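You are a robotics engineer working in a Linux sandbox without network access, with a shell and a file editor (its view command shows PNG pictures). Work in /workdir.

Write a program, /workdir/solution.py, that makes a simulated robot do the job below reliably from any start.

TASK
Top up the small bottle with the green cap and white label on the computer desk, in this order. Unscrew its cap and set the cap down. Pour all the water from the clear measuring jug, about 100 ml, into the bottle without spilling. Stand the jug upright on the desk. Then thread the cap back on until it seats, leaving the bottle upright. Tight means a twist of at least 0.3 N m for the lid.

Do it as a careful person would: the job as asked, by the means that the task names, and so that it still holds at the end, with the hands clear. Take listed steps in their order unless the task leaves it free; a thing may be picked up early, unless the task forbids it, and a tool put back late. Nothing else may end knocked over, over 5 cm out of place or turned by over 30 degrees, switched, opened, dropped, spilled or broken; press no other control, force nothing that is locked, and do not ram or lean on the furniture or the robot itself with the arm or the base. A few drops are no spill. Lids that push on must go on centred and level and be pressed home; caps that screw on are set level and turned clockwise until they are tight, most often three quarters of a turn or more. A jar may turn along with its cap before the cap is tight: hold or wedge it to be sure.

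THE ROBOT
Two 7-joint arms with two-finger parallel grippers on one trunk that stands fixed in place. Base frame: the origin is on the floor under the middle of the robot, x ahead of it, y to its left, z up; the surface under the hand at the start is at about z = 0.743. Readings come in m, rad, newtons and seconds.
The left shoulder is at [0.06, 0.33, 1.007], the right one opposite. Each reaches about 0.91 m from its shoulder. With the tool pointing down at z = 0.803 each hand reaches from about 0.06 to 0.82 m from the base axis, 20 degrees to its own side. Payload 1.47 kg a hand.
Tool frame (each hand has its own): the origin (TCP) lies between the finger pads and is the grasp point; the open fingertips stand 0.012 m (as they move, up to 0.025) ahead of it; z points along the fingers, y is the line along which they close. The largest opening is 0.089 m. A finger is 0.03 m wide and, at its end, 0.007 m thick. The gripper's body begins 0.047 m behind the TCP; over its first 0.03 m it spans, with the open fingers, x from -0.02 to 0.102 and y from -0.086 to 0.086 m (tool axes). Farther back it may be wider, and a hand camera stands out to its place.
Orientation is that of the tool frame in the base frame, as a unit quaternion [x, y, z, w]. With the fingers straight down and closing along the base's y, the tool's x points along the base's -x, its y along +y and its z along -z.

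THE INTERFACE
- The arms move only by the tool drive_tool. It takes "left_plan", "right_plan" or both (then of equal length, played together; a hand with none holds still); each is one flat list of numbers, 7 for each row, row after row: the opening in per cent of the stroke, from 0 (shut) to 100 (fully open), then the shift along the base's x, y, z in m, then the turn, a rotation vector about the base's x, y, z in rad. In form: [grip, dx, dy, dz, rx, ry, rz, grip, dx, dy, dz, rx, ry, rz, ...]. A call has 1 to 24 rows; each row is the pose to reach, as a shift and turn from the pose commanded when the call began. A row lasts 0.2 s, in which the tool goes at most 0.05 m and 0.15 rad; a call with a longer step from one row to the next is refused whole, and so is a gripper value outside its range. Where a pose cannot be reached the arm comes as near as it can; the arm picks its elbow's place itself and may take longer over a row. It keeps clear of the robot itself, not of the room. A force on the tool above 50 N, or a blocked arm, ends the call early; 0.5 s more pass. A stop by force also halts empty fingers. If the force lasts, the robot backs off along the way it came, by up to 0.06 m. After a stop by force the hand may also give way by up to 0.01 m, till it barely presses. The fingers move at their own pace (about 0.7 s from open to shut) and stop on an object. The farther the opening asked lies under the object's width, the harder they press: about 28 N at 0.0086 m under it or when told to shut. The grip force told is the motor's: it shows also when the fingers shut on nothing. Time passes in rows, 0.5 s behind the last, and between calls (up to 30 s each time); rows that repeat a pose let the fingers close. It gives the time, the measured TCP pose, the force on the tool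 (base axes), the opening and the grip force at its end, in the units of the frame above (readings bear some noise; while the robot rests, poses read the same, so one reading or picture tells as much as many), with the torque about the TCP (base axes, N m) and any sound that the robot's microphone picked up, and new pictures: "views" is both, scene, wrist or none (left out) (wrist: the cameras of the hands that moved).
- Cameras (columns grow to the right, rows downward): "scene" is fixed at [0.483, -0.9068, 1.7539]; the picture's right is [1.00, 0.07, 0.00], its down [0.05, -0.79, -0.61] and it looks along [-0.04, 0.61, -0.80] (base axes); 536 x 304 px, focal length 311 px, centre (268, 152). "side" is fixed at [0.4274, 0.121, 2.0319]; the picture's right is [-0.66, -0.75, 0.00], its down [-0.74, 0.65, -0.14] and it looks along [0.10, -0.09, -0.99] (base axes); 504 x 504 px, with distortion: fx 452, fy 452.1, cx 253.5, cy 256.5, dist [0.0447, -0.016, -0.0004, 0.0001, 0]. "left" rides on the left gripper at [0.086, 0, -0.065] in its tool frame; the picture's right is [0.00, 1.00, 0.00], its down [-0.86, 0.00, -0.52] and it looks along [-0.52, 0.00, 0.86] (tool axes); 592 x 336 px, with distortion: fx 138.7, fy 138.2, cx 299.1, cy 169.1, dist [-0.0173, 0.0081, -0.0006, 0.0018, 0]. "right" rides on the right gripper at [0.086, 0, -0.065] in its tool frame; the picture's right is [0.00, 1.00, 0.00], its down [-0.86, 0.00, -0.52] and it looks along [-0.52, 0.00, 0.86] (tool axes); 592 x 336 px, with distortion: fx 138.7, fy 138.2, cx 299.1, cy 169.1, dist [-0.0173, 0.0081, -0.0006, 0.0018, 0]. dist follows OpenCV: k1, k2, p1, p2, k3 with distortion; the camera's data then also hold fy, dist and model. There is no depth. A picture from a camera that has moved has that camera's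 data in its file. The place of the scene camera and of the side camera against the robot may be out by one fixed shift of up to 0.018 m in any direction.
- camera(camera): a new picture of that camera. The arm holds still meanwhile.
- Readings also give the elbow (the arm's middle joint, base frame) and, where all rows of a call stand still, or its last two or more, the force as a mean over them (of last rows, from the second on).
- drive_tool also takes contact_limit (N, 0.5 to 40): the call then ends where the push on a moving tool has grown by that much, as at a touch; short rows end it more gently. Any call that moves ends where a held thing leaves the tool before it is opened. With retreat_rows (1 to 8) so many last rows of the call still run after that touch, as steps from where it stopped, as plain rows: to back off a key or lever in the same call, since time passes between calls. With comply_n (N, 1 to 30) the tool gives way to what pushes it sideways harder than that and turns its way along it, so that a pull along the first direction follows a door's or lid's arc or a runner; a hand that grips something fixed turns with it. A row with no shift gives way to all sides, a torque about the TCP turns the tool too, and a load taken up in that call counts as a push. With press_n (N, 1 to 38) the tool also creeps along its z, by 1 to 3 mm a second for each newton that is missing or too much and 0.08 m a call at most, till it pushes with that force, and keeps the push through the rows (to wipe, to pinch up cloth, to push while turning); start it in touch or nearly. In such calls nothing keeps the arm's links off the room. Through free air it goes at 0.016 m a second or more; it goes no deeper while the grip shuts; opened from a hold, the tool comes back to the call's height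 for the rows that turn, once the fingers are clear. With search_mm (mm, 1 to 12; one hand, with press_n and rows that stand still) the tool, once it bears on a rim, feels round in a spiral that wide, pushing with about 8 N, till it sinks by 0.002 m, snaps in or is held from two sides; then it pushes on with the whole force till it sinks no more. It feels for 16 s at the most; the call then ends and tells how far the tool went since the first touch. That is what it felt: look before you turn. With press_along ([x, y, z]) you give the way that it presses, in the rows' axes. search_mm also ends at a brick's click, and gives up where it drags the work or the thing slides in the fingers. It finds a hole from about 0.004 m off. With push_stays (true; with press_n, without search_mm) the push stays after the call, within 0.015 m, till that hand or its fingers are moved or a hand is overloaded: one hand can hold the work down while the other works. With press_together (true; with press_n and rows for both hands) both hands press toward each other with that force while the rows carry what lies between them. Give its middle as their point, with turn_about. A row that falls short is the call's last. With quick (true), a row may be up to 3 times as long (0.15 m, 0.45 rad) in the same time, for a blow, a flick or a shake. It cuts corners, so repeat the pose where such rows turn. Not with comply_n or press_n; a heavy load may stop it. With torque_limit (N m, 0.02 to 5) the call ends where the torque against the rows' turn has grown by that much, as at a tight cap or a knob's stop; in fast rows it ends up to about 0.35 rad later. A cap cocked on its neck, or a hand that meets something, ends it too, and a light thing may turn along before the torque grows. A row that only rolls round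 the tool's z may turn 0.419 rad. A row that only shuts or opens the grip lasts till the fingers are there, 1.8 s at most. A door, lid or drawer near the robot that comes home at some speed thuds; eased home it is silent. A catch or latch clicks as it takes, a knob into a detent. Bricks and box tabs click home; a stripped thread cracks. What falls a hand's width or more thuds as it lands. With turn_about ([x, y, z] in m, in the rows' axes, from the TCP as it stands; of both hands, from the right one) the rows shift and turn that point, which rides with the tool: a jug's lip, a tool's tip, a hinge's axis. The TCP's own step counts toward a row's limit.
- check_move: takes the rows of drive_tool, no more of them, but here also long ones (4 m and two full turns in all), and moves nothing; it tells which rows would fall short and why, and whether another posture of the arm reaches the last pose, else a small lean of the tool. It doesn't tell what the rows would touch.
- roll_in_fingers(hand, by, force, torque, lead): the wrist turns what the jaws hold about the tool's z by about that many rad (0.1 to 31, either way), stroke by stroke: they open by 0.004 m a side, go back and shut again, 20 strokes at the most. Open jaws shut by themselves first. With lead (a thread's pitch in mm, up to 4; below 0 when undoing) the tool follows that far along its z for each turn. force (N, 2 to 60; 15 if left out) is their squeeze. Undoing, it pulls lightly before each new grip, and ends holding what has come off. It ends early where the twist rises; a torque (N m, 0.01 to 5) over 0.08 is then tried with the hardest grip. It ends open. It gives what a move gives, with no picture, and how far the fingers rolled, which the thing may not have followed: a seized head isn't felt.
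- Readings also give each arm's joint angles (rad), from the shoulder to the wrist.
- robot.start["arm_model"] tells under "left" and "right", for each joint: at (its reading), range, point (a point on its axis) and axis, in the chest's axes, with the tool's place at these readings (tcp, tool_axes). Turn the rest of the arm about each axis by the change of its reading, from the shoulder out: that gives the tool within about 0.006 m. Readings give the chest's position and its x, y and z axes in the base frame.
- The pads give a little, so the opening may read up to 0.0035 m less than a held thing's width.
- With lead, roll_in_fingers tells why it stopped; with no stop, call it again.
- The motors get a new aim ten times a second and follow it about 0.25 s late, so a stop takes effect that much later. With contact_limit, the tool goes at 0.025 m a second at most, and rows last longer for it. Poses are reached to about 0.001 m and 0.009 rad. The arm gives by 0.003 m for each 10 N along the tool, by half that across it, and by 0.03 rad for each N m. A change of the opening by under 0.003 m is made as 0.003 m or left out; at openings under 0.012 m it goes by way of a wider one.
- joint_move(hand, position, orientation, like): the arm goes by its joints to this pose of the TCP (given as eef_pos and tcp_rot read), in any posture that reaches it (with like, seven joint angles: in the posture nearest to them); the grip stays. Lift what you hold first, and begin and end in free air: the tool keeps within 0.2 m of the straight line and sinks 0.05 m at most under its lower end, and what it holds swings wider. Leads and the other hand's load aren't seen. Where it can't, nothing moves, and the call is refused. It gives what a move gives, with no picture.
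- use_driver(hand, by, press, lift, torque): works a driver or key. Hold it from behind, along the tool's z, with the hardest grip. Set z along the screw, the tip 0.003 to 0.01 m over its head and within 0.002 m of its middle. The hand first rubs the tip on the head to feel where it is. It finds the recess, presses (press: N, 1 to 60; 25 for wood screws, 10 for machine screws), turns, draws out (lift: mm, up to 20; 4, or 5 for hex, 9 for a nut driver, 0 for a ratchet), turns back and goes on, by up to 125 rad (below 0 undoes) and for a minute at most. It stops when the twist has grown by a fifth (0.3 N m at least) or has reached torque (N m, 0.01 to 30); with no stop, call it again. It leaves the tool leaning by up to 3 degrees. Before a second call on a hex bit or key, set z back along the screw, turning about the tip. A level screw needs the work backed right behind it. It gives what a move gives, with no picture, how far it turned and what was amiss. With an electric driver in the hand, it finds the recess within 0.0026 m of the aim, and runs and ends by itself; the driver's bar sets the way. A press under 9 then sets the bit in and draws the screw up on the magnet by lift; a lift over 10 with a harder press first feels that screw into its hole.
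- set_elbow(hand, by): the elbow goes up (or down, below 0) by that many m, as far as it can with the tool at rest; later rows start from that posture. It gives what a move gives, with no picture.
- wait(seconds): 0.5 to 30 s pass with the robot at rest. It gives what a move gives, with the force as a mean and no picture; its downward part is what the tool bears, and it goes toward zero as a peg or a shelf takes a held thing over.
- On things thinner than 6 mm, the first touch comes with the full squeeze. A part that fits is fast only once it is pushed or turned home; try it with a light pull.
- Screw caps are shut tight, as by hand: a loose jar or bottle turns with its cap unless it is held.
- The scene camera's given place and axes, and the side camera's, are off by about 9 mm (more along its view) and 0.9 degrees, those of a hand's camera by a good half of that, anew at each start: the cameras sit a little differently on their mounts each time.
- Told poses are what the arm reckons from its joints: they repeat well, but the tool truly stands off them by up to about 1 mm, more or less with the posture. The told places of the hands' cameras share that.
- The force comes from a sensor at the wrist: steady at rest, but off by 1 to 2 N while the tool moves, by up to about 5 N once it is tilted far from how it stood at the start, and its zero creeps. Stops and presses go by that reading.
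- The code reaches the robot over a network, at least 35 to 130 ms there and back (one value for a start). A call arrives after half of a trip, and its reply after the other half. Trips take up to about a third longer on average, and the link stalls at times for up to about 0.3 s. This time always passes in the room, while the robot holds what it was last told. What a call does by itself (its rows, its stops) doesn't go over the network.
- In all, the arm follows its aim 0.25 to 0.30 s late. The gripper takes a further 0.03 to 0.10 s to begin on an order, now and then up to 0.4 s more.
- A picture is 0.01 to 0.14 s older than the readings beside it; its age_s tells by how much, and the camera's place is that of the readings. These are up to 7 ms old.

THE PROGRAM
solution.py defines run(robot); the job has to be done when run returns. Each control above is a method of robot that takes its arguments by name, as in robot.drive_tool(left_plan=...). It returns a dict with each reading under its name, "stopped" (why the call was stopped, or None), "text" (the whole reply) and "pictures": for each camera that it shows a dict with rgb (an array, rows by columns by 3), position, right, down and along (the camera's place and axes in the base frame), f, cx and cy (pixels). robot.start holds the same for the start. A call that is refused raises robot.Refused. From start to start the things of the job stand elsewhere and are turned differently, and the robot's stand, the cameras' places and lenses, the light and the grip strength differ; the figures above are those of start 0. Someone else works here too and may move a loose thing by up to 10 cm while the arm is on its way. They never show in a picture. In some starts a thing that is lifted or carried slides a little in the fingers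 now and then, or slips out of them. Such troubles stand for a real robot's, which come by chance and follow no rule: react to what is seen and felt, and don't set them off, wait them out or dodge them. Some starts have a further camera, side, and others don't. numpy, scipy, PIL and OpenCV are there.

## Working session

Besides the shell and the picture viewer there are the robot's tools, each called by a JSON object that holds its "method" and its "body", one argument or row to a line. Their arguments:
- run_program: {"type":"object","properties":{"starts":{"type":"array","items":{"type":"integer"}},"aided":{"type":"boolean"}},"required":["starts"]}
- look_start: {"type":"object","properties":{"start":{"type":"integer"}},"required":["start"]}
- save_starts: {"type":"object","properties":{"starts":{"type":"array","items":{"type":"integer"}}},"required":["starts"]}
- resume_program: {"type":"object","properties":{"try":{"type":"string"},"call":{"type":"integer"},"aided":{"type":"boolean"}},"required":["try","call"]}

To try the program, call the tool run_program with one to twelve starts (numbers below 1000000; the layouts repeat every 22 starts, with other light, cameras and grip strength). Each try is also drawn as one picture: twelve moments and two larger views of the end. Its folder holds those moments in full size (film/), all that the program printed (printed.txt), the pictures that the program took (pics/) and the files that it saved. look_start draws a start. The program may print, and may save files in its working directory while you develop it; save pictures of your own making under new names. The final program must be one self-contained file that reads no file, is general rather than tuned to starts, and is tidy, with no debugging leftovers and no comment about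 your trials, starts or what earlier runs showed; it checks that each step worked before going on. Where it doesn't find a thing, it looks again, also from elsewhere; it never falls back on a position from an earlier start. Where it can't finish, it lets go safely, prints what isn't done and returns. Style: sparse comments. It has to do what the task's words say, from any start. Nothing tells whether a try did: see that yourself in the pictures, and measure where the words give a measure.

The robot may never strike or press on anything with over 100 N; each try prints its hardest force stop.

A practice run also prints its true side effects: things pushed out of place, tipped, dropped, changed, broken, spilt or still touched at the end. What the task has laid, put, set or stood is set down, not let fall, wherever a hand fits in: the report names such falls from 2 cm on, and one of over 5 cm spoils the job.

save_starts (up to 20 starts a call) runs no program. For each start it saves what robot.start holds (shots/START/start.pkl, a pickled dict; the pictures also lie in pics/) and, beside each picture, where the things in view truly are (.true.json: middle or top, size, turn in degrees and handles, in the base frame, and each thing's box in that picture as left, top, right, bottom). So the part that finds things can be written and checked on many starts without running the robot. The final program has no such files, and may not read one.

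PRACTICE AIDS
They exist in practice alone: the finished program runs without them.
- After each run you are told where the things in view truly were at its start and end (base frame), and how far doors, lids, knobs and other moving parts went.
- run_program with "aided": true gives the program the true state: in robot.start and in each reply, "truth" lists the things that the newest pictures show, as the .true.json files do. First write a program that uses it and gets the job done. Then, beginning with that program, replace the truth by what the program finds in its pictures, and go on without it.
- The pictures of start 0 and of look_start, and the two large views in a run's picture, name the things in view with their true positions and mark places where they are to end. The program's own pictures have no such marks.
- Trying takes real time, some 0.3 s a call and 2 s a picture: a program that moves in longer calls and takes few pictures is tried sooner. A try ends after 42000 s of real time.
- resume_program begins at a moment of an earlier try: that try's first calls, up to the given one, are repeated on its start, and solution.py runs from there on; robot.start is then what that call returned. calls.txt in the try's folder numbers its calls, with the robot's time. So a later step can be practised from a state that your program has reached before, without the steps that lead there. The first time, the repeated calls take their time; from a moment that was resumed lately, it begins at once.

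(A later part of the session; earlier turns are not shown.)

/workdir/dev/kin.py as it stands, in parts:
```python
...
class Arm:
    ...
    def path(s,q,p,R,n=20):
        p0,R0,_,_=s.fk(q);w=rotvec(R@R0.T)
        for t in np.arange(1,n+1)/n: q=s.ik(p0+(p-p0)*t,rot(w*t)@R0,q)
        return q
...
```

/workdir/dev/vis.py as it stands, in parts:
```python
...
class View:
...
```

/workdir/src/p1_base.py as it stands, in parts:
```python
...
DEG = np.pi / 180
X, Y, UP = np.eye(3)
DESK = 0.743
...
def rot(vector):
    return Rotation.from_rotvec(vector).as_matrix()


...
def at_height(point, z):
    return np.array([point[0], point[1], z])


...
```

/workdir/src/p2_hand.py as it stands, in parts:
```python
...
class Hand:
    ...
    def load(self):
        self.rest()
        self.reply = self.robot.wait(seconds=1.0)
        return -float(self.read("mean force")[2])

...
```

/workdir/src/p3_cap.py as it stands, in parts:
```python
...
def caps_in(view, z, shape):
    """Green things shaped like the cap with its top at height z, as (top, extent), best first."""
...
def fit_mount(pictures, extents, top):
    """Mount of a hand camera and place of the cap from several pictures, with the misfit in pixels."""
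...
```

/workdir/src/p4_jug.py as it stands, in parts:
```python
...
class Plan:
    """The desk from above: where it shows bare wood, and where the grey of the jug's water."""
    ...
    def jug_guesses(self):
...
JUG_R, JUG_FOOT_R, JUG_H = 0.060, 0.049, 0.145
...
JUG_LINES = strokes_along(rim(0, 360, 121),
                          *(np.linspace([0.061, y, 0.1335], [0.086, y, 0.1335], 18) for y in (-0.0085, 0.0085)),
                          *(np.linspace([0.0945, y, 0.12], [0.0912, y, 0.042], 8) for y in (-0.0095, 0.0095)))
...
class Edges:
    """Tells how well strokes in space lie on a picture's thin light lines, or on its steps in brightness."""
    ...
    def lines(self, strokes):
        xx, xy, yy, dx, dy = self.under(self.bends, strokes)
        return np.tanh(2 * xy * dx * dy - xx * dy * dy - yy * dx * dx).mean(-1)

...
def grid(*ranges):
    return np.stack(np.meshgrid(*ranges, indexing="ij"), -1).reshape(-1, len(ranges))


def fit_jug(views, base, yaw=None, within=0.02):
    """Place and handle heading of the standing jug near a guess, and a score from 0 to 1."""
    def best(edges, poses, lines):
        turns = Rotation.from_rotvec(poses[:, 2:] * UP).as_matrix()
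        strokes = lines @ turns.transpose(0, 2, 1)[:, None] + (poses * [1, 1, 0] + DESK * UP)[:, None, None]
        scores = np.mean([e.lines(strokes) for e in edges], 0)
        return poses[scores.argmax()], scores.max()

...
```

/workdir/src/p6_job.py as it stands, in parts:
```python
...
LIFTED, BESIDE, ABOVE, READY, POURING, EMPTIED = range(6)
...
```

View /workdir/runs/030_start90/film.png

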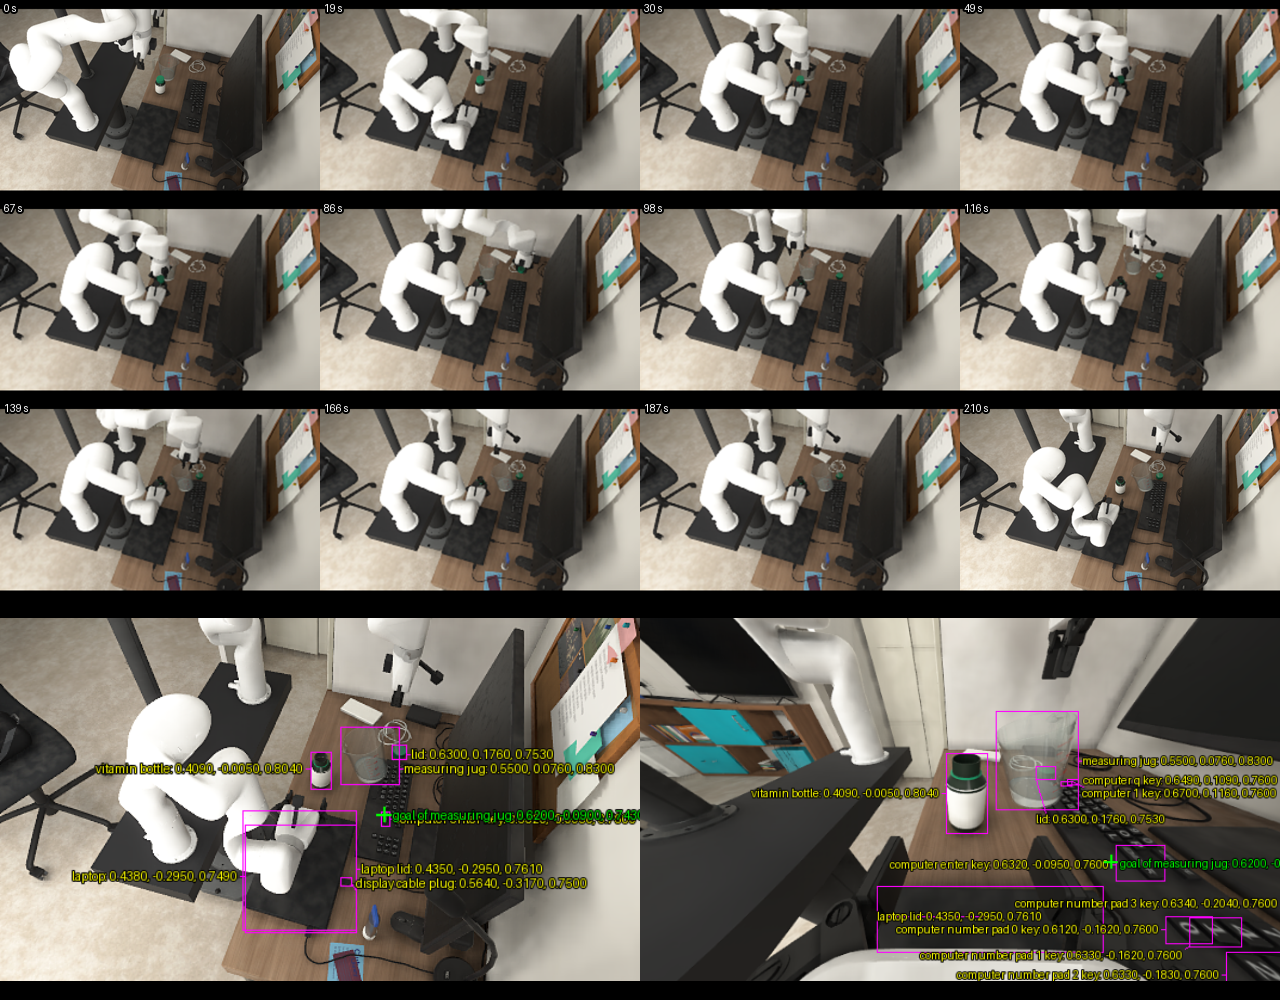

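```bash
cd /workdir; cut -c1-220 runs/030_start90/calls.txt | sed -n 60,145p; ls runs/030_start90/pics | grep png | tr '\n' ' '; ls runs/030_start90/film
```

```text
60 98.2 s drive_tool
61 98.5 s camera
62 99.4 s drive_tool
63 101.9 s drive_tool
64 102.2 s camera
65 103.6 s drive_tool
66 105.1 s wait
67 106.3 s drive_tool
68 107.5 s drive_tool
69 108.9 s drive_tool
70 109.8 s drive_tool
71 111.4 s wait
72 112.5 s set_elbow
73 116.4 s drive_tool
74 117.6 s set_elbow
75 120.2 s drive_tool
76 120.5 s camera
77 121.9 s set_elbow
78 124.9 s drive_tool
79 126.2 s drive_tool
80 127.0 s drive_tool
81 127.8 s drive_tool
82 129.9 s drive_tool
83 131.1 s drive_tool
84 131.4 s camera
85 132.7 s drive_tool
86 133.0 s camera
87 134.6 s drive_tool
88 134.9 s camera
89 139.3 s drive_tool
90 140.1 s drive_tool
91 140.4 s camera
92 143.4 s drive_tool
93 143.7 s camera
94 147.0 s drive_tool
95 147.3 s camera
96 150.3 s drive_tool
97 150.6 s camera
98 153.8 s drive_tool
99 154.2 s camera
100 157.2 s drive_tool
101 157.5 s camera
102 158.5 s drive_tool
103 159.2 s drive_tool
104 160.8 s drive_tool
105 161.2 s camera
106 162.3 s drive_tool
107 162.7 s camera
108 164.2 s drive_tool
109 164.6 s camera
110 165.7 s set_elbow
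111 168.8 s drive_tool
112 169.2 s camera
113 172.2 s drive_tool
114 172.5 s camera
115 175.7 s drive_tool
116 176.0 s camera
117 179.0 s drive_tool
118 179.3 s camera
119 180.4 s drive_tool
120 181.2 s drive_tool
121 182.9 s drive_tool
122 183.3 s camera
123 184.4 s drive_tool
124 184.8 s camera
125 187.1 s drive_tool
126 187.4 s camera
127 190.7 s drive_tool
128 191.0 s camera
129 194.7 s drive_tool
130 195.0 s camera
131 198.3 s drive_tool
132 198.6 s camera
133 201.6 s drive_tool
134 201.9 s camera
135 203.3 s drive_tool
136 204.1 s drive_tool
137 204.9 s drive_tool
138 206.1 s drive_tool
139 207.3 s drive_tool
140 209.1 s drive_tool
141 210.0 s drive_tool
000_left.png 000_right.png 000_scene.png 000_side.png 006_left.png 008_left.png 012_left.png 016_left.png 018_left.png 020_left.png 023_left.png 025_left.png 027_left.png 030_left.png 033_left.png 036_left.png 038_left.png 074_left.png 077_left.png 080_left.png 095_left.png 104_left.png 107_left.png 109_left.png 113_left.png 115_left.png 118_left.png 120_left.png 122_left.png 125_left.png 129_left.png 131_left.png 133_left.png 137_left.png 139_left.png 142_left.png 144_left.png 148_left.png 150_left.png 153_left.png 155_left.png 157_left.png 160_left.png 162_left.png 00_0s.png
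01_19s.png
02_30s.png
03_49s.png
04_67s.png
05_86s.png
06_98s.png
07_116s.png
08_139s.png
09_166s.png
10_187s.png
11_210s.png
```

```bash
cd /workdir && python3 - <<'EOF'
from PIL import Image
d='runs/030_start90/pics/'
fs=['080','095','104','107','109','113','115','118']
im=Image.new('RGB',(592*2,336*4))
for i,f in enumerate(fs): im.paste(Image.open(d+f+'_left.png'),((i%2)*592,(i//2)*336))
im.save('dev/v90.png')
EOF
cat runs/030_start90/pics/095_left.json | head -c 900; ls runs/030_start90
```

```text
{"position": [0.55, 0.0833, 1.0058], "right": [-0.8763, -0.4068, -0.2581], "down": [-0.4815, 0.7227, 0.496], "along": [-0.0152, 0.5589, -0.829], "f": 138.7, "cx": 299.1, "cy": 169.1, "fy": 138.2, "dist": [-0.0173, 0.0081, -0.0006, 0.0018, 0], "model": "radial", "age_s": 0.032}calls.txt
film
film.png
pics
printed.txt
solution.py
```

View /workdir/dev/v90.png

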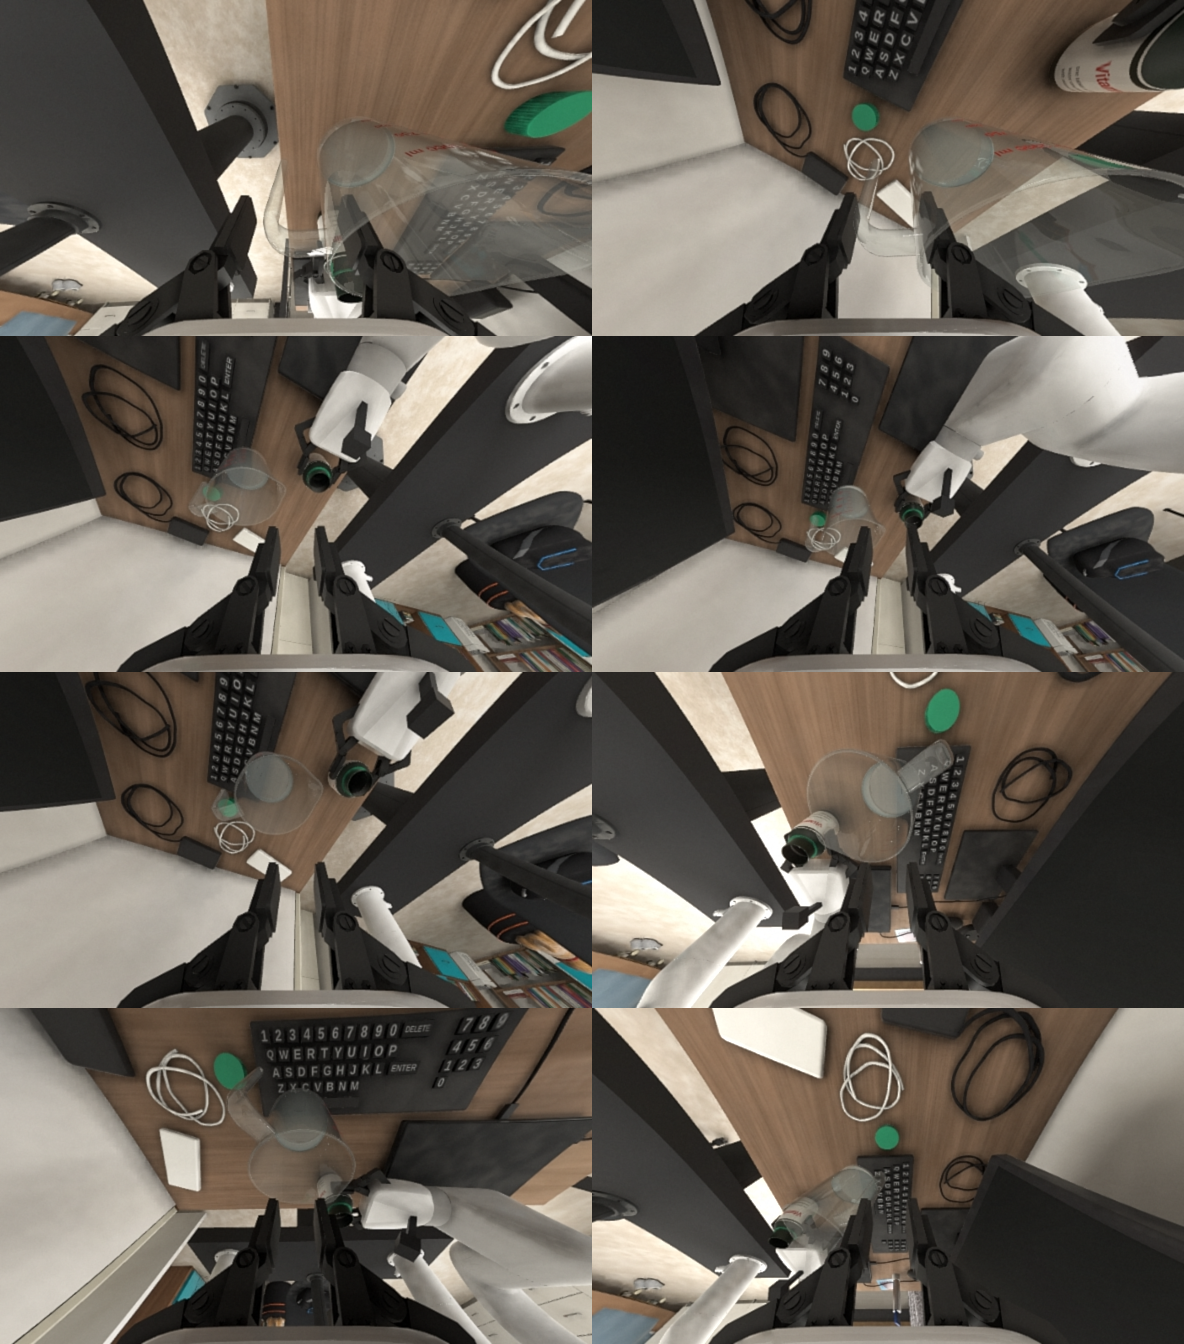

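```bash
cd /workdir && cp -r src src_v5 && cp solution.py solution_v5.py
cat dev/tail.py; cat dev/w_run.py; cat dev/w_log.py; cat mk.sh
cat > solution.py <<'EOF'
def run(robot):
    print(robot.start["text"][:1500])
    print(robot.start["stopped"])
    for k in range(2):
        r = robot.camera(camera="left")
        print([t for t in r["truth"] if t["name"] in ("measuring jug", "computer keyboard")])
        robot.wait(seconds=1)
    print(" " * 3000)
EOF
```

```text
_run = run
def run(robot):
    try: _run(robot)
    finally: print(' ' * 3000)
run = spied(run)

import pickle, traceback
np.set_printoptions(precision=3, suppress=True, linewidth=220)
LOG = []; STATE = {}
def note(*a):
    if a[0] == 'STEP': STATE['tag'] = a[1]
    print('[%s %s]' % (STATE.get('n'), STATE.get('t')), *[round(float(v), 4 if abs(v) < .1 else 2 if abs(v) < 10 else 1) if isinstance(v, (float, np.floating)) else v for v in a]); LOG.append(dict(note=a, n=STATE.get('n')))
class Spy:
    def __init__(s, robot):
        s._r = robot; s.start = robot.start; s.Refused = robot.Refused; STATE['n'] = 0; STATE['truth'] = {t['name']: t for t in robot.start.get('truth', [])}
        LOG.append(dict(call='start', n=0, reply=robot.start, args={}))
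    def __getattr__(s, name):
        f = getattr(s._r, name)
        def call(**kw):
            r = f(**kw); STATE['n'] += 1; STATE['t'] = r.get('time_s', STATE.get('t'))
            STATE['truth'].update({t['name']: t for t in r.get('truth') or []})
            LOG.append(dict(call=name, n=STATE['n'], args=kw, reply=r, tag=STATE.get('tag')))
            odd = [l for l in r['text'].split('\n') if l and not l.startswith(('left_', 'right_', 'chest', 'time', 'left joints allow', 'right joints allow', 'truth', 'Picture', 'picture'))]
            odd = [l for l in odd if not any(k in l for k in ('changed by as much', 'torque grew', 'sank and bears', 'since the first touch'))]
            if odd and name != 'camera': note('   !!', name, [l[:170] for l in odd])
            return r
        return call
def spied(body):
    def run(robot):
        try: body(Spy(robot))
        except Exception: print(traceback.format_exc()[-700:])
        finally:
            pickle.dump([dict(l, reply={k: v for k, v in l['reply'].items() if k != 'pictures' or l['n'] < 200}) if 'reply' in l else l for l in LOG], open('log.pkl', 'wb')); print(' ' * 3000)
    return run
def true_jug():
    t = STATE['truth']['measuring jug']; y = t['yaw'] * DEG
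    return at_height(np.array(t['centre']) - heading(y) * .0147, DESK), y
cd /workdir; cat src/p*.py > dev/main.py; if [ -n "$1" ]; then cat dev/main.py "$@" > solution.py; else cp dev/main.py solution.py; fi; python3 -c "import ast;ast.parse(open('solution.py').read())"
```

{"method": "resume_program", "body": {
  "try": "030_start90",
  "call": 78,
  "aided": true
}}

```text
start 90: the program ran to its end; ended at 128 s after 4 calls; force stops 0; side effects: vitamins is still touched; picture: runs/031_start90/film.png
truly, at the start (base frame, m): vitamin bottle middle [0.408, -0.005, 0.804], turned -175.0 degrees; measuring jug middle [0.406, 0.13, 0.815], turned 180.0 degrees; desk top top [0.62, -0.09, 0.743], turned 0.0 degrees; lid middle [0.408, -0.005, 0.859], turned -175.0 degrees; laptop lid middle [0.435, -0.295, 0.761], turned to -0.0 degrees (shut 0.0, open 112.0); power bank middle [0.47, 0.33, 0.75], turned 70.0 degrees; laptop middle [0.438, -0.295, 0.749], turned -91.0 degrees; monitor screen middle [0.802, -0.15, 1.054], turned to 8.0 degrees (shut -4.0, open 14.0)
truly, at the end (base frame, m): vitamin bottle middle [0.409, -0.005, 0.805], turned -175.0 degrees; measuring jug middle [0.55, 0.076, 0.83], turned 37.0 degrees; desk top top [0.62, -0.09, 0.743], turned 0.0 degrees; computer space key middle [0.585, 0.024, 0.759], slid to 0.001 (shut 0.0, open 0.003); computer n key middle [0.609, -0.003, 0.76], slid to -0.0 (shut 0.0, open 0.003); computer m key middle [0.61, -0.023, 0.76], slid to -0.0 (shut 0.0, open 0.003); computer b key middle [0.609, 0.017, 0.76], slid to -0.0 (shut 0.0, open 0.003); computer v key middle [0.608, 0.037, 0.76], slid to -0.0 (shut 0.0, open 0.003); computer c key middle [0.608, 0.057, 0.76],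 slid to -0.0 (shut 0.0, open 0.003); computer x key middle [0.608, 0.077, 0.76], slid to -0.0 (shut 0.0, open 0.003); computer j key middle [0.63, -0.017, 0.76], slid to -0.0 (shut 0.0, open 0.003); computer h key middle [0.63, 0.003, 0.76], slid to -0.0 (shut 0.0, open 0.003); computer k key middle [0.631, -0.037, 0.76], slid to -0.0 (shut 0.0, open 0.003); computer g key middle [0.63, 0.023, 0.76], slid to -0.0 (shut 0.0, open 0.003); computer keyboard middle [0.628, -0.05, 0.75], turned -89.0 degrees; computer z key middle [0.607, 0.097, 0.76], slid to -0.0 (shut 0.0, open 0.003)
truly, parts that move: laptop lid turns from 0 (shut) to 112 (open) degrees: -0 at the start, -0 to -0 on the way, -0 at the end; monitor screen turns from -4 (shut) to 14 (open) degrees: 8 at the start, 8 to 8 on the way, 8 at the end; computer number pad 0 key slides from 0 (shut) to 3 (open) mm: -0 at the start, -0 to -0 on the way, -0 at the end; computer number pad 2 key slides from 0 (shut) to 3 (open) mm: -0 at the start, -0 to -0 on the way, -0 at the end; computer number pad 3 key slides from 0 (shut) to 3 (open) mm: -0 at the start, -0 to -0 on the way, -0 at the end; computer number pad 1 key slides from 0 (shut) to 3 (open) mm: -0 at the start, -0 to -0 on the way, -0 at the end; computer enter key slides from 0 (shut) to 3 (open) mm: -0 at the start, -0 to -0 on the way, -0 at the end; computer number pad 5 key slides from 0 (shut) to 3 (open) mm: -0 at the start, -0 to -0 on the way, -0 at the end
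```

```bash
cd /workdir && cp solution_v5.py solution.py; sed 's/  */ /g' runs/031_start90/printed.txt; grep -l SLIP runs/*/printed.txt; grep -h -B6 -A1 'SLIP jug' runs/*/printed.txt | cut -c1-230
```

```text
time_s: 124.9
left_eef_pos: [0.5195, 0.0471, 0.9917]
left_tcp_rot: [0.765, -0.486, 0.228, -0.355]
left_contact_force: [-0.3, 0.2, 0.6]
left_moment: [-0.05, 0.06, -0.01]
left_width: 0.0163
left_grasp_force: 3.2
left_joint angles: [2.185, 1.04, -1.644, 2.169, 0.433, 0.632, -0.684]
left_elbow: [-0.0421, 0.095, 1.1578]
right_eef_pos: [0.4079, -0.0126, 0.8157]
right_tcp_rot: [0.525, 0.524, 0.474, -0.474]
right_contact_force: [0.5, -0.5, 2.3]
right_moment: [-0.33, 0.02, 0.07]
right_width: 0.0612
right_grasp_force: 27.6
right_joint angles: [0.358, 0.536, -0.124, 2.4, 1.806, 1.48, -2.92]
right_elbow: [0.2441, -0.268, 1.232]
left joints allow a turn about the tool's z of: [3.316, -0.873]
chest position: [-0.0001, -0.0001, 1.007]
chest axes: [[1.0, 0.0, 0.0], [0.0, 1.0, 0.0], [0.0, 0.0, 1.0]]
heard: click, click
stopped in row 11 (left hand): the held thing left the tool; the commanded pose is now the measured one
stopped in row 11 (left hand): the held thing left the tool; the commanded pose is now the measured one
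[{'name': 'measuring jug', 'centre': [0.551, 0.08, 0.83], 'size': [0.173, 0.12, 0.145], 'yaw': 39.0, 'tilt': 18, 'foot_top_z': [0.729, 0.932], 'handles': [[0.609, 0.129, 0.857]]}, {'name': 'computer keyboard', 'centre': [0.628, -0.05, 0.75], 'size': [0.37, 0.125, 0.015], 'yaw': -89.0, 'tilt': 0, 'foot_top_z': [0.743, 0.758]}]
[{'name': 'measuring jug', 'centre': [0.55, 0.076, 0.83], 'size': [0.173, 0.12, 0.145], 'yaw': 37.0, 'tilt': 17, 'foot_top_z': [0.729, 0.93], 'handles': [[0.61, 0.122, 0.856]]}, {'name': 'computer keyboard', 'centre': [0.628, -0.05, 0.75], 'size': [0.37, 0.125, 0.015], 'yaw': -89.0, 'tilt': 0, 'foot_top_z': [0.743, 0.758]}]
 
runs/024_start12/printed.txt
runs/024_start15/printed.txt
runs/024_start18/printed.txt
runs/024_start21/printed.txt
runs/024_start5/printed.txt
runs/027_start1/printed.txt
runs/027_start12/printed.txt
runs/027_start19/printed.txt
runs/027_start2/printed.txt
runs/027_start5/printed.txt
runs/027_start8/printed.txt
runs/028_start3/printed.txt
[88 147.5] jug near [0.371 0.067 0.743] 268.1 0.78 0.84
[90 148.9] jug near [0.371 0.067 0.743] 268.3 0.6 0.6
[93 152.7] marks 0.6
[93 152.7] held jug [0.597 1.766 1.108] [-0.265  0.564 -0.686] True 0.0665
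[98 160.2] EMU drop ('pour the water', 'jug') 0.0287
[100 163.4]    !! drive_tool ['stopped in row 1 (left hand): the held thing left the tool; the commanded pose is now the measured one']
[100 163.4] SLIP jug
[111 174.7] swing 12.7 24.2 22.9
--
[203 354.1] jug [0.476 0.1   0.743] 227.8 0.74
[205 358.9] jug near [0.477 0.1   0.743] 588.5 0.85 0.82
[207 360.3] jug near [0.477 0.101 0.743] 588.3 0.84 0.85
[210 364.2] marks 0.67
[210 364.2] held jug [-0.796  2.7   -1.747] [ 0.27  -0.528 -1.128] True 0.0665
[215 371.6]    !! drive_tool ['stopped in row 4 (left hand): the held thing left the tool; the commanded pose is now the measured one']
[215 371.6] SLIP jug
[230 387.3] jug [0.47  0.097 0.743] 227.7 0.72
--
[262 445.2] swing 30.7 50.4 50.4
[263 447.5] carry 31.7 [ 0.681 -0.289  0.959] [ 0.3 -0.3 -2. ]
[265 455.2] carry 65.7 [0.859 0.274 0.845] [ 0.5  0.2 -2.5]
[266 455.2] marks 0.54
[266 455.2] held jug [-1.373 -1.418 -5.15 ] [ 0.596 -0.647  1.991] True 0.0486
[267 456.9] EMU drop ('stand the emptied jug on the desk', 'jug') -0.01
[269 460.7] SLIP jug
[271 463.6] swing 67.2 44.0 42.3
--
[102 166.2] jug near [0.409 0.172 0.743] 358.5 0.7 0.68
[103 167.9] swing 21.2 53.0 52.1
[105 169.1] jug near [0.409 0.172 0.743] 359.0 0.55 0.37
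[108 172.8] marks 0.72
[108 172.8] held jug [-1.191  0.726 -0.524] [-0.063 -0.402 -0.642] True 0.0663
[113 180.2] EMU drop ('pour the water', 'jug') 0.0243
[115 184.3] SLIP jug
[126 195.0] swing 55.5 26.9 29.3
--
[166 263.5] swing 18.8 55.1 56.5
[167 265.5] carry 38.7 [-0.447 -0.129 -0.5  ] [ 0.6 -0.5 -1.6]
[168 265.5] marks 0.45
[168 265.5] held jug [ -1.118  -1.32  -17.309] [ 0.553 -4.364 -1.055] True 0.0484
[169 267.1] EMU drop ('stand the emptied jug on the desk', 'jug') -0.01
[170 269.1]    !! drive_tool ['stopped in row 5 (left hand): the held thing left the tool; the commanded pose is now the measured one']
[171 270.5] SLIP jug
[182 282.0] swing 44.2 25.0 25.8
--
[191 297.2] jug near [0.404 0.17  0.743] 358.7 0.7 0.69
[192 298.8] swing 23.1 51.5 50.4
[194 299.8] jug near [0.404 0.17  0.743] 358.7 0.53 0.31
[197 303.6] marks 0.7
[197 303.6] held jug [-0.772 -0.854 -1.368] [ 0.063 -0.362  0.362] True 0.0663
[202 310.7]    !! drive_tool ['stopped in row 4 (left hand): the held thing left the tool; the commanded pose is now the measured one']
[202 310.7] SLIP jug
[213 321.6] swing 54.2 26.6 27.6
--
[94 159.9] jug [0.481 0.032 0.743] 98.2 0.79
[96 161.6] jug near [0.481 0.031 0.743] 458.6 0.69 0.71
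[98 163.2] jug near [0.481 0.031 0.743] 459.1 0.57 0.52
[101 167.1] marks 0.49
[101 167.1] held jug [ 1.577 -0.079  1.382] [-0.078  0.888 -0.628] True 0.0663
[106 174.1] EMU drop ('pour the water', 'jug') 0.0256
[108 177.3] SLIP jug
[122 195.1] jug [0.481 0.024 0.743] 98.7 0.83
--
[93 145.3] jug [0.42  0.13  0.743] 178.9 0.73
[95 148.8] jug near [0.421 0.13  0.743] 539.4 0.81 0.81
[97 150.1] jug near [0.421 0.13  0.743] 539.6 0.71 0.69
[100 153.8] marks 0.53
[100 153.8] held jug [-0.857  0.484  0.35 ] [-0.083  0.466  0.102] True 0.0664
[105 161.1] EMU drop ('pour the water', 'jug') 0.0267
[107 164.1] SLIP jug
[121 178.4] jug [0.419 0.13  0.743] 178.3 0.7
--
[59 97.2] jug near [0.461 0.105 0.743] 506.0 0.87 0.9
[61 98.5] jug near [0.461 0.105 0.743] 506.7 0.77 0.65
[64 102.2] marks 0.56
[64 102.2] held jug [-0.448  0.268 -1.058] [-0.182 -0.07   0.009] True 0.0664
[71 112.3] EMU jug [ 0.032 -0.066  0.   ] 0.0944
[72 114.5]    !! drive_tool ['stopped in row 4 (left hand): the held thing left the tool; the commanded pose is now the measured one']
[72 114.5] SLIP jug
[85 127.1] swing 38.7 59.4 60.5
```

```bash
cd /workdir && cat > dev/pics.py <<'EOF'
import json,glob,os,sys
import numpy as np
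from PIL import Image
def pic(run,n):
    f='/workdir/runs/%s/pics/%03d_left'%(run,n)
    d={k:np.array(v) if isinstance(v,list) else v for k,v in json.load(open(f+'.json')).items()}
    d['rgb']=np.array(Image.open(f+'.png').convert('RGB')); return d
def nums(run): return sorted(int(os.path.basename(f)[:3]) for f in glob.glob('/workdir/runs/%s/pics/*_left.png'%run))
def mount(S,run):
    ps=[pic(run,n) for n in nums(run)[1:5]]
    r=[S.caps_in(S.View(p),S.CAP_TOP,S.SEALED_CAP)[0] for p in ps]
    return S.fit_mount(ps,[e for _,e in r],r[-1][0])
EOF
cat > dev/t40.py <<'EOF'
import sys,time; sys.path.insert(0,'/workdir')
from pics import *
import solution_v5 as S
from solution_v5 import *
np.set_printoptions(precision=4,suppress=True)
run='030_start90'
m,b,e=mount(S,run); print(m,b,e)
V=lambda n:View(pic(run,n),m)
print(list(Plan([V(104),V(107),V(109)]).jug_guesses()))
def turns(poses): return (Rotation.from_rotvec(poses[:, 3:] * [1, 1, 0]) * Rotation.from_rotvec(poses[:, 3:] * UP)).as_matrix()
def scores(edges,poses,lines):
    strokes = (lines - JUG_H * UP) @ turns(poses).transpose(0, 2, 1)[:, None] + poses[:, None, None, :3]
    return np.mean([e.lines(strokes) for e in edges], 0)
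def fit(views,guess):
    rng=np.random.default_rng(0)
    edges=[Edges(v,2) for v in views]
    wide=np.arange(-.05,.0501,.0025); 
    cands=[]
    for lean in grid(*[np.arange(-25,26,5)*DEG]*2):
        tilt=np.linalg.norm(lean)
        if tilt>26*DEG: continue
        z=DESK+JUG_FOOT_R*np.sin(tilt)+JUG_H*np.cos(tilt)
        for z in ([z] if tilt>8*DEG else [z,z+.006,z+.012,z+.018]):
            top=guess+rot([*lean,0])@UP*JUG_H
            poses=grid(wide+top[0],wide+top[1],[z],[lean[0]],[lean[1]],[0])
            s=scores(edges,poses,JUG_LINES[:120:3]); cands.append((s.max(),poses[s.argmax()]))
    cands.sort(key=lambda c:-c[0])
    for c in cands[:5]: print(c[0],c[1][:3],c[1][3:]/DEG)
    pose=cands[0][1]
    poses=pose+np.arange(0,360,2)[:,None]*DEG*np.eye(6)[5]
    for sigma,sc in ((2,1),(1.5,.6),(1.5,.4),(1,.25),(1,.12),(1,0)):
        edges=[Edges(v,sigma) for v in views]
        s=scores(edges,poses,JUG_LINES); best=poses[np.argsort(-s)[:30]]
        print(sigma,s.max(),best[0][:3],best[0][3:]/DEG)
        poses=np.vstack([best,np.repeat(best,40,0)+rng.standard_normal((1200,6))*sc*[.0015,.0015,.003,.03,.03,.03]])
    R=turns(best)[0]; base=best[0][:3]-R@UP*JUG_H
    print('base',base,'centre',base+R@[.0147,0,.0725])
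ns=nums(run)
for a,b_ in ((113,115),(118,120),(122,125),(137,139),(153,155)):
    va,vb=V(a),V(b_)
    g=at_height((pic(run,a)['position']+pic(run,b_)['position'])/2-.0255*np.array([1,1,0]),DESK)
    print('---',a,g,fit_jug([va,vb],g)[2]); t=time.time(); fit([va,vb],g); print(time.time()-t)
EOF
cd dev; python3 t40.py
```

```text
[ 0.0023 -0.0001  0.0069 -0.0024 -0.0036  0.0075] [ 0.4081 -0.0047  0.869 ] 0.35511950753994515
[array([0.552, 0.072, 0.743]), array([0.636, 0.204, 0.743]), array([0.508, 0.184, 0.743])]
--- 113 [0.5525 0.0728 0.743 ] 0.22906999632842248
0.7831032105294984 [0.518  0.0678 0.896 ] [  0. -20.   0.]
0.6408164764775388 [0.518  0.0679 0.896 ] [  5. -20.   0.]
0.614169779653855 [0.5175 0.0678 0.8957] [  0. -15.   0.]
0.5721833445809374 [0.5188 0.0678 0.8951] [  0. -25.   0.]
0.5235543699449661 [0.5188 0.068  0.895 ] [  5. -25.   0.]
2 0.8403269248691493 [0.518  0.0678 0.896 ] [  0. -20.  36.]
1.5 0.8718892158306413 [0.5168 0.068  0.8947] [  1.3232 -18.2548  33.746 ]
1.5 0.9190591044924374 [0.5172 0.0672 0.8965] [  0.0284 -18.856   35.3816]
1 0.8774981252459664 [0.517  0.0675 0.8968] [ -0.2462 -18.3101  33.9075]
1 0.8846268771296333 [0.517  0.0675 0.8968] [  0.057  -18.3244  34.2688]
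1 0.8932663882940042 [0.5175 0.0674 0.8972] [ -0.4585 -17.9233  34.499 ]
base [0.5621 0.0662 0.7593] centre [0.5514 0.0752 0.8319]
3.8778762817382812
--- 118 [0.6369 0.2048 0.743 ] 0.23706738290321844
0.45026862150324465 [0.5897 0.1104 0.8957] [ 20. -10.   0.]
0.42360935810871514 [0.5996 0.106  0.895 ] [25. -5.  0.]
0.38070680914158156 [0.6469 0.1077 0.896 ] [20.  0.  0.]
0.3801862018849277 [0.5969 0.1173 0.8959] [15. -5.  0.]
0.3759310128468096 [0.6366 0.1435 0.895 ] [25.  5.  0.]
2 0.42524791225165637 [0.5897 0.1104 0.8957] [ 20. -10. 220.]
1.5 0.3899930461812207 [0.5919 0.1106 0.898 ] [ 20.0042  -9.1859 192.4084]
1.5 0.45031683378921966 [0.5915 0.1108 0.8988] [ 20.3124  -7.7523 191.0534]
1 0.36367388381357 [0.5891 0.1099 0.8946] [ 17.8998  -7.8791 218.3514]
1 0.3793269311000966 [0.5888 0.1066 0.8954] [ 20.9387  -7.3625 218.069 ]
1 0.3862887360964834 [0.5885 0.1081 0.8976] [ 20.8684  -8.1222 218.6499]
base [0.6086 0.1596 0.7635] centre [0.5874 0.1256 0.8257]
3.8658342361450195
--- 122 [0.5087 0.1846 0.743 ] 0.22009450442068712
0.4208361135490723 [0.4368 0.1124 0.8957] [ 10. -20.   0.]
0.36549551521446016 [0.4688 0.2716 0.896 ] [-20.  -5.   0.]
0.34699748403975283 [0.5632 0.1521 0.896 ] [ 0. 20.  0.]
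0.3375941313759089 [0.563  0.1424 0.8957] [10. 20.  0.]
0.3353779762312318 [0.4615 0.2739 0.8957] [-20. -10.   0.]
2 0.38811503660923563 [0.4368 0.1124 0.8957] [ 10. -20. 232.]
1.5 0.3744171915264838 [0.4361 0.1109 0.8936] [  7.4679 -17.9298 234.7342]
1.5 0.4162437083861887 [0.4357 0.1111 0.895 ] [ 10.3691 -18.3955 233.6369]
1 0.36948298195865004 [0.4351 0.1105 0.8952] [ 10.2051 -18.6526 235.4993]
1 0.37575369249488055 [0.4343 0.1109 0.8942] [  9.4516 -18.0885 236.0684]
1 0.38366860619651927 [0.4343 0.1111 0.8943] [  9.5254 -18.2232 236.2042]
base [0.4795 0.1347 0.7586] centre [0.4494 0.111  0.8219]
3.8627169132232666
--- 137 [0.545  0.0722 0.743 ] 0.20646903863015786
0.7966345674215097 [0.5179 0.0672 0.896 ] [  0. -20.   0.]
0.7652981378111892 [0.5175 0.0672 0.8957] [  0. -15.   0.]
0.6696342320837638 [0.518  0.0673 0.896 ] [  5. -20.   0.]
0.5647171488216022 [0.5188 0.0675 0.895 ] [  5. -25.   0.]
0.5021808171471236 [0.5137 0.0672 0.8951] [  0. -25.   0.]
2 0.8813029626798925 [0.5179 0.0672 0.896 ] [  0. -20.  36.]
1.5 0.8620420225490218 [0.5168 0.0675 0.8947] [  1.3232 -18.2548  33.746 ]
1.5 0.9379977716145507 [0.517  0.0667 0.8951] [  1.3843 -18.4178  35.629 ]
1 0.8915126048098359 [0.5173 0.0674 0.896 ] [  1.6248 -16.8513  35.7065]
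1 0.8982344568354073 [0.5177 0.0665 0.8962] [  1.5191 -17.2202  36.3864]
1 0.9055863434496839 [0.5176 0.0668 0.8955] [  1.9233 -17.4118  36.1314]
base [0.561  0.0716 0.7572] centre [0.5506 0.0778 0.8302]
3.8077805042266846
--- 153 [0.5305 0.0753 0.743 ] 0.31941616894056085
0.7500778535092743 [0.5184 0.0678 0.896 ] [  0. -20.   0.]
0.704850542959202 [0.5185 0.0679 0.896 ] [  5. -20.   0.]
0.6809282182661276 [0.5155 0.0678 0.8957] [  0. -15.   0.]
0.6646837704439781 [0.5155 0.0677 0.8959] [ -5. -15.   0.]
0.6627268870428911 [0.5192 0.0678 0.8951] [  0. -25.   0.]
2 0.8689115677134471 [0.5184 0.0678 0.896 ] [  0. -20.  36.]
1.5 0.9044342462362187 [0.5176 0.0683 0.8951] [  0.9868 -18.7209  33.9061]
1.5 0.9580781533902609 [0.5167 0.0675 0.8957] [  1.8304 -18.8927  35.1744]
1 0.9406349143098564 [0.517  0.0669 0.8973] [  0.9437 -17.0418  35.938 ]
1 0.9433147548227863 [0.5171 0.0671 0.8978] [  1.2798 -17.379   35.917 ]
1 0.9466049912610662 [0.5169 0.0671 0.8958] [ -0.7318 -17.2334  35.2326]
base [0.5598 0.0652 0.7573] centre [0.5498 0.0746 0.83  ]
3.7906205654144287
```

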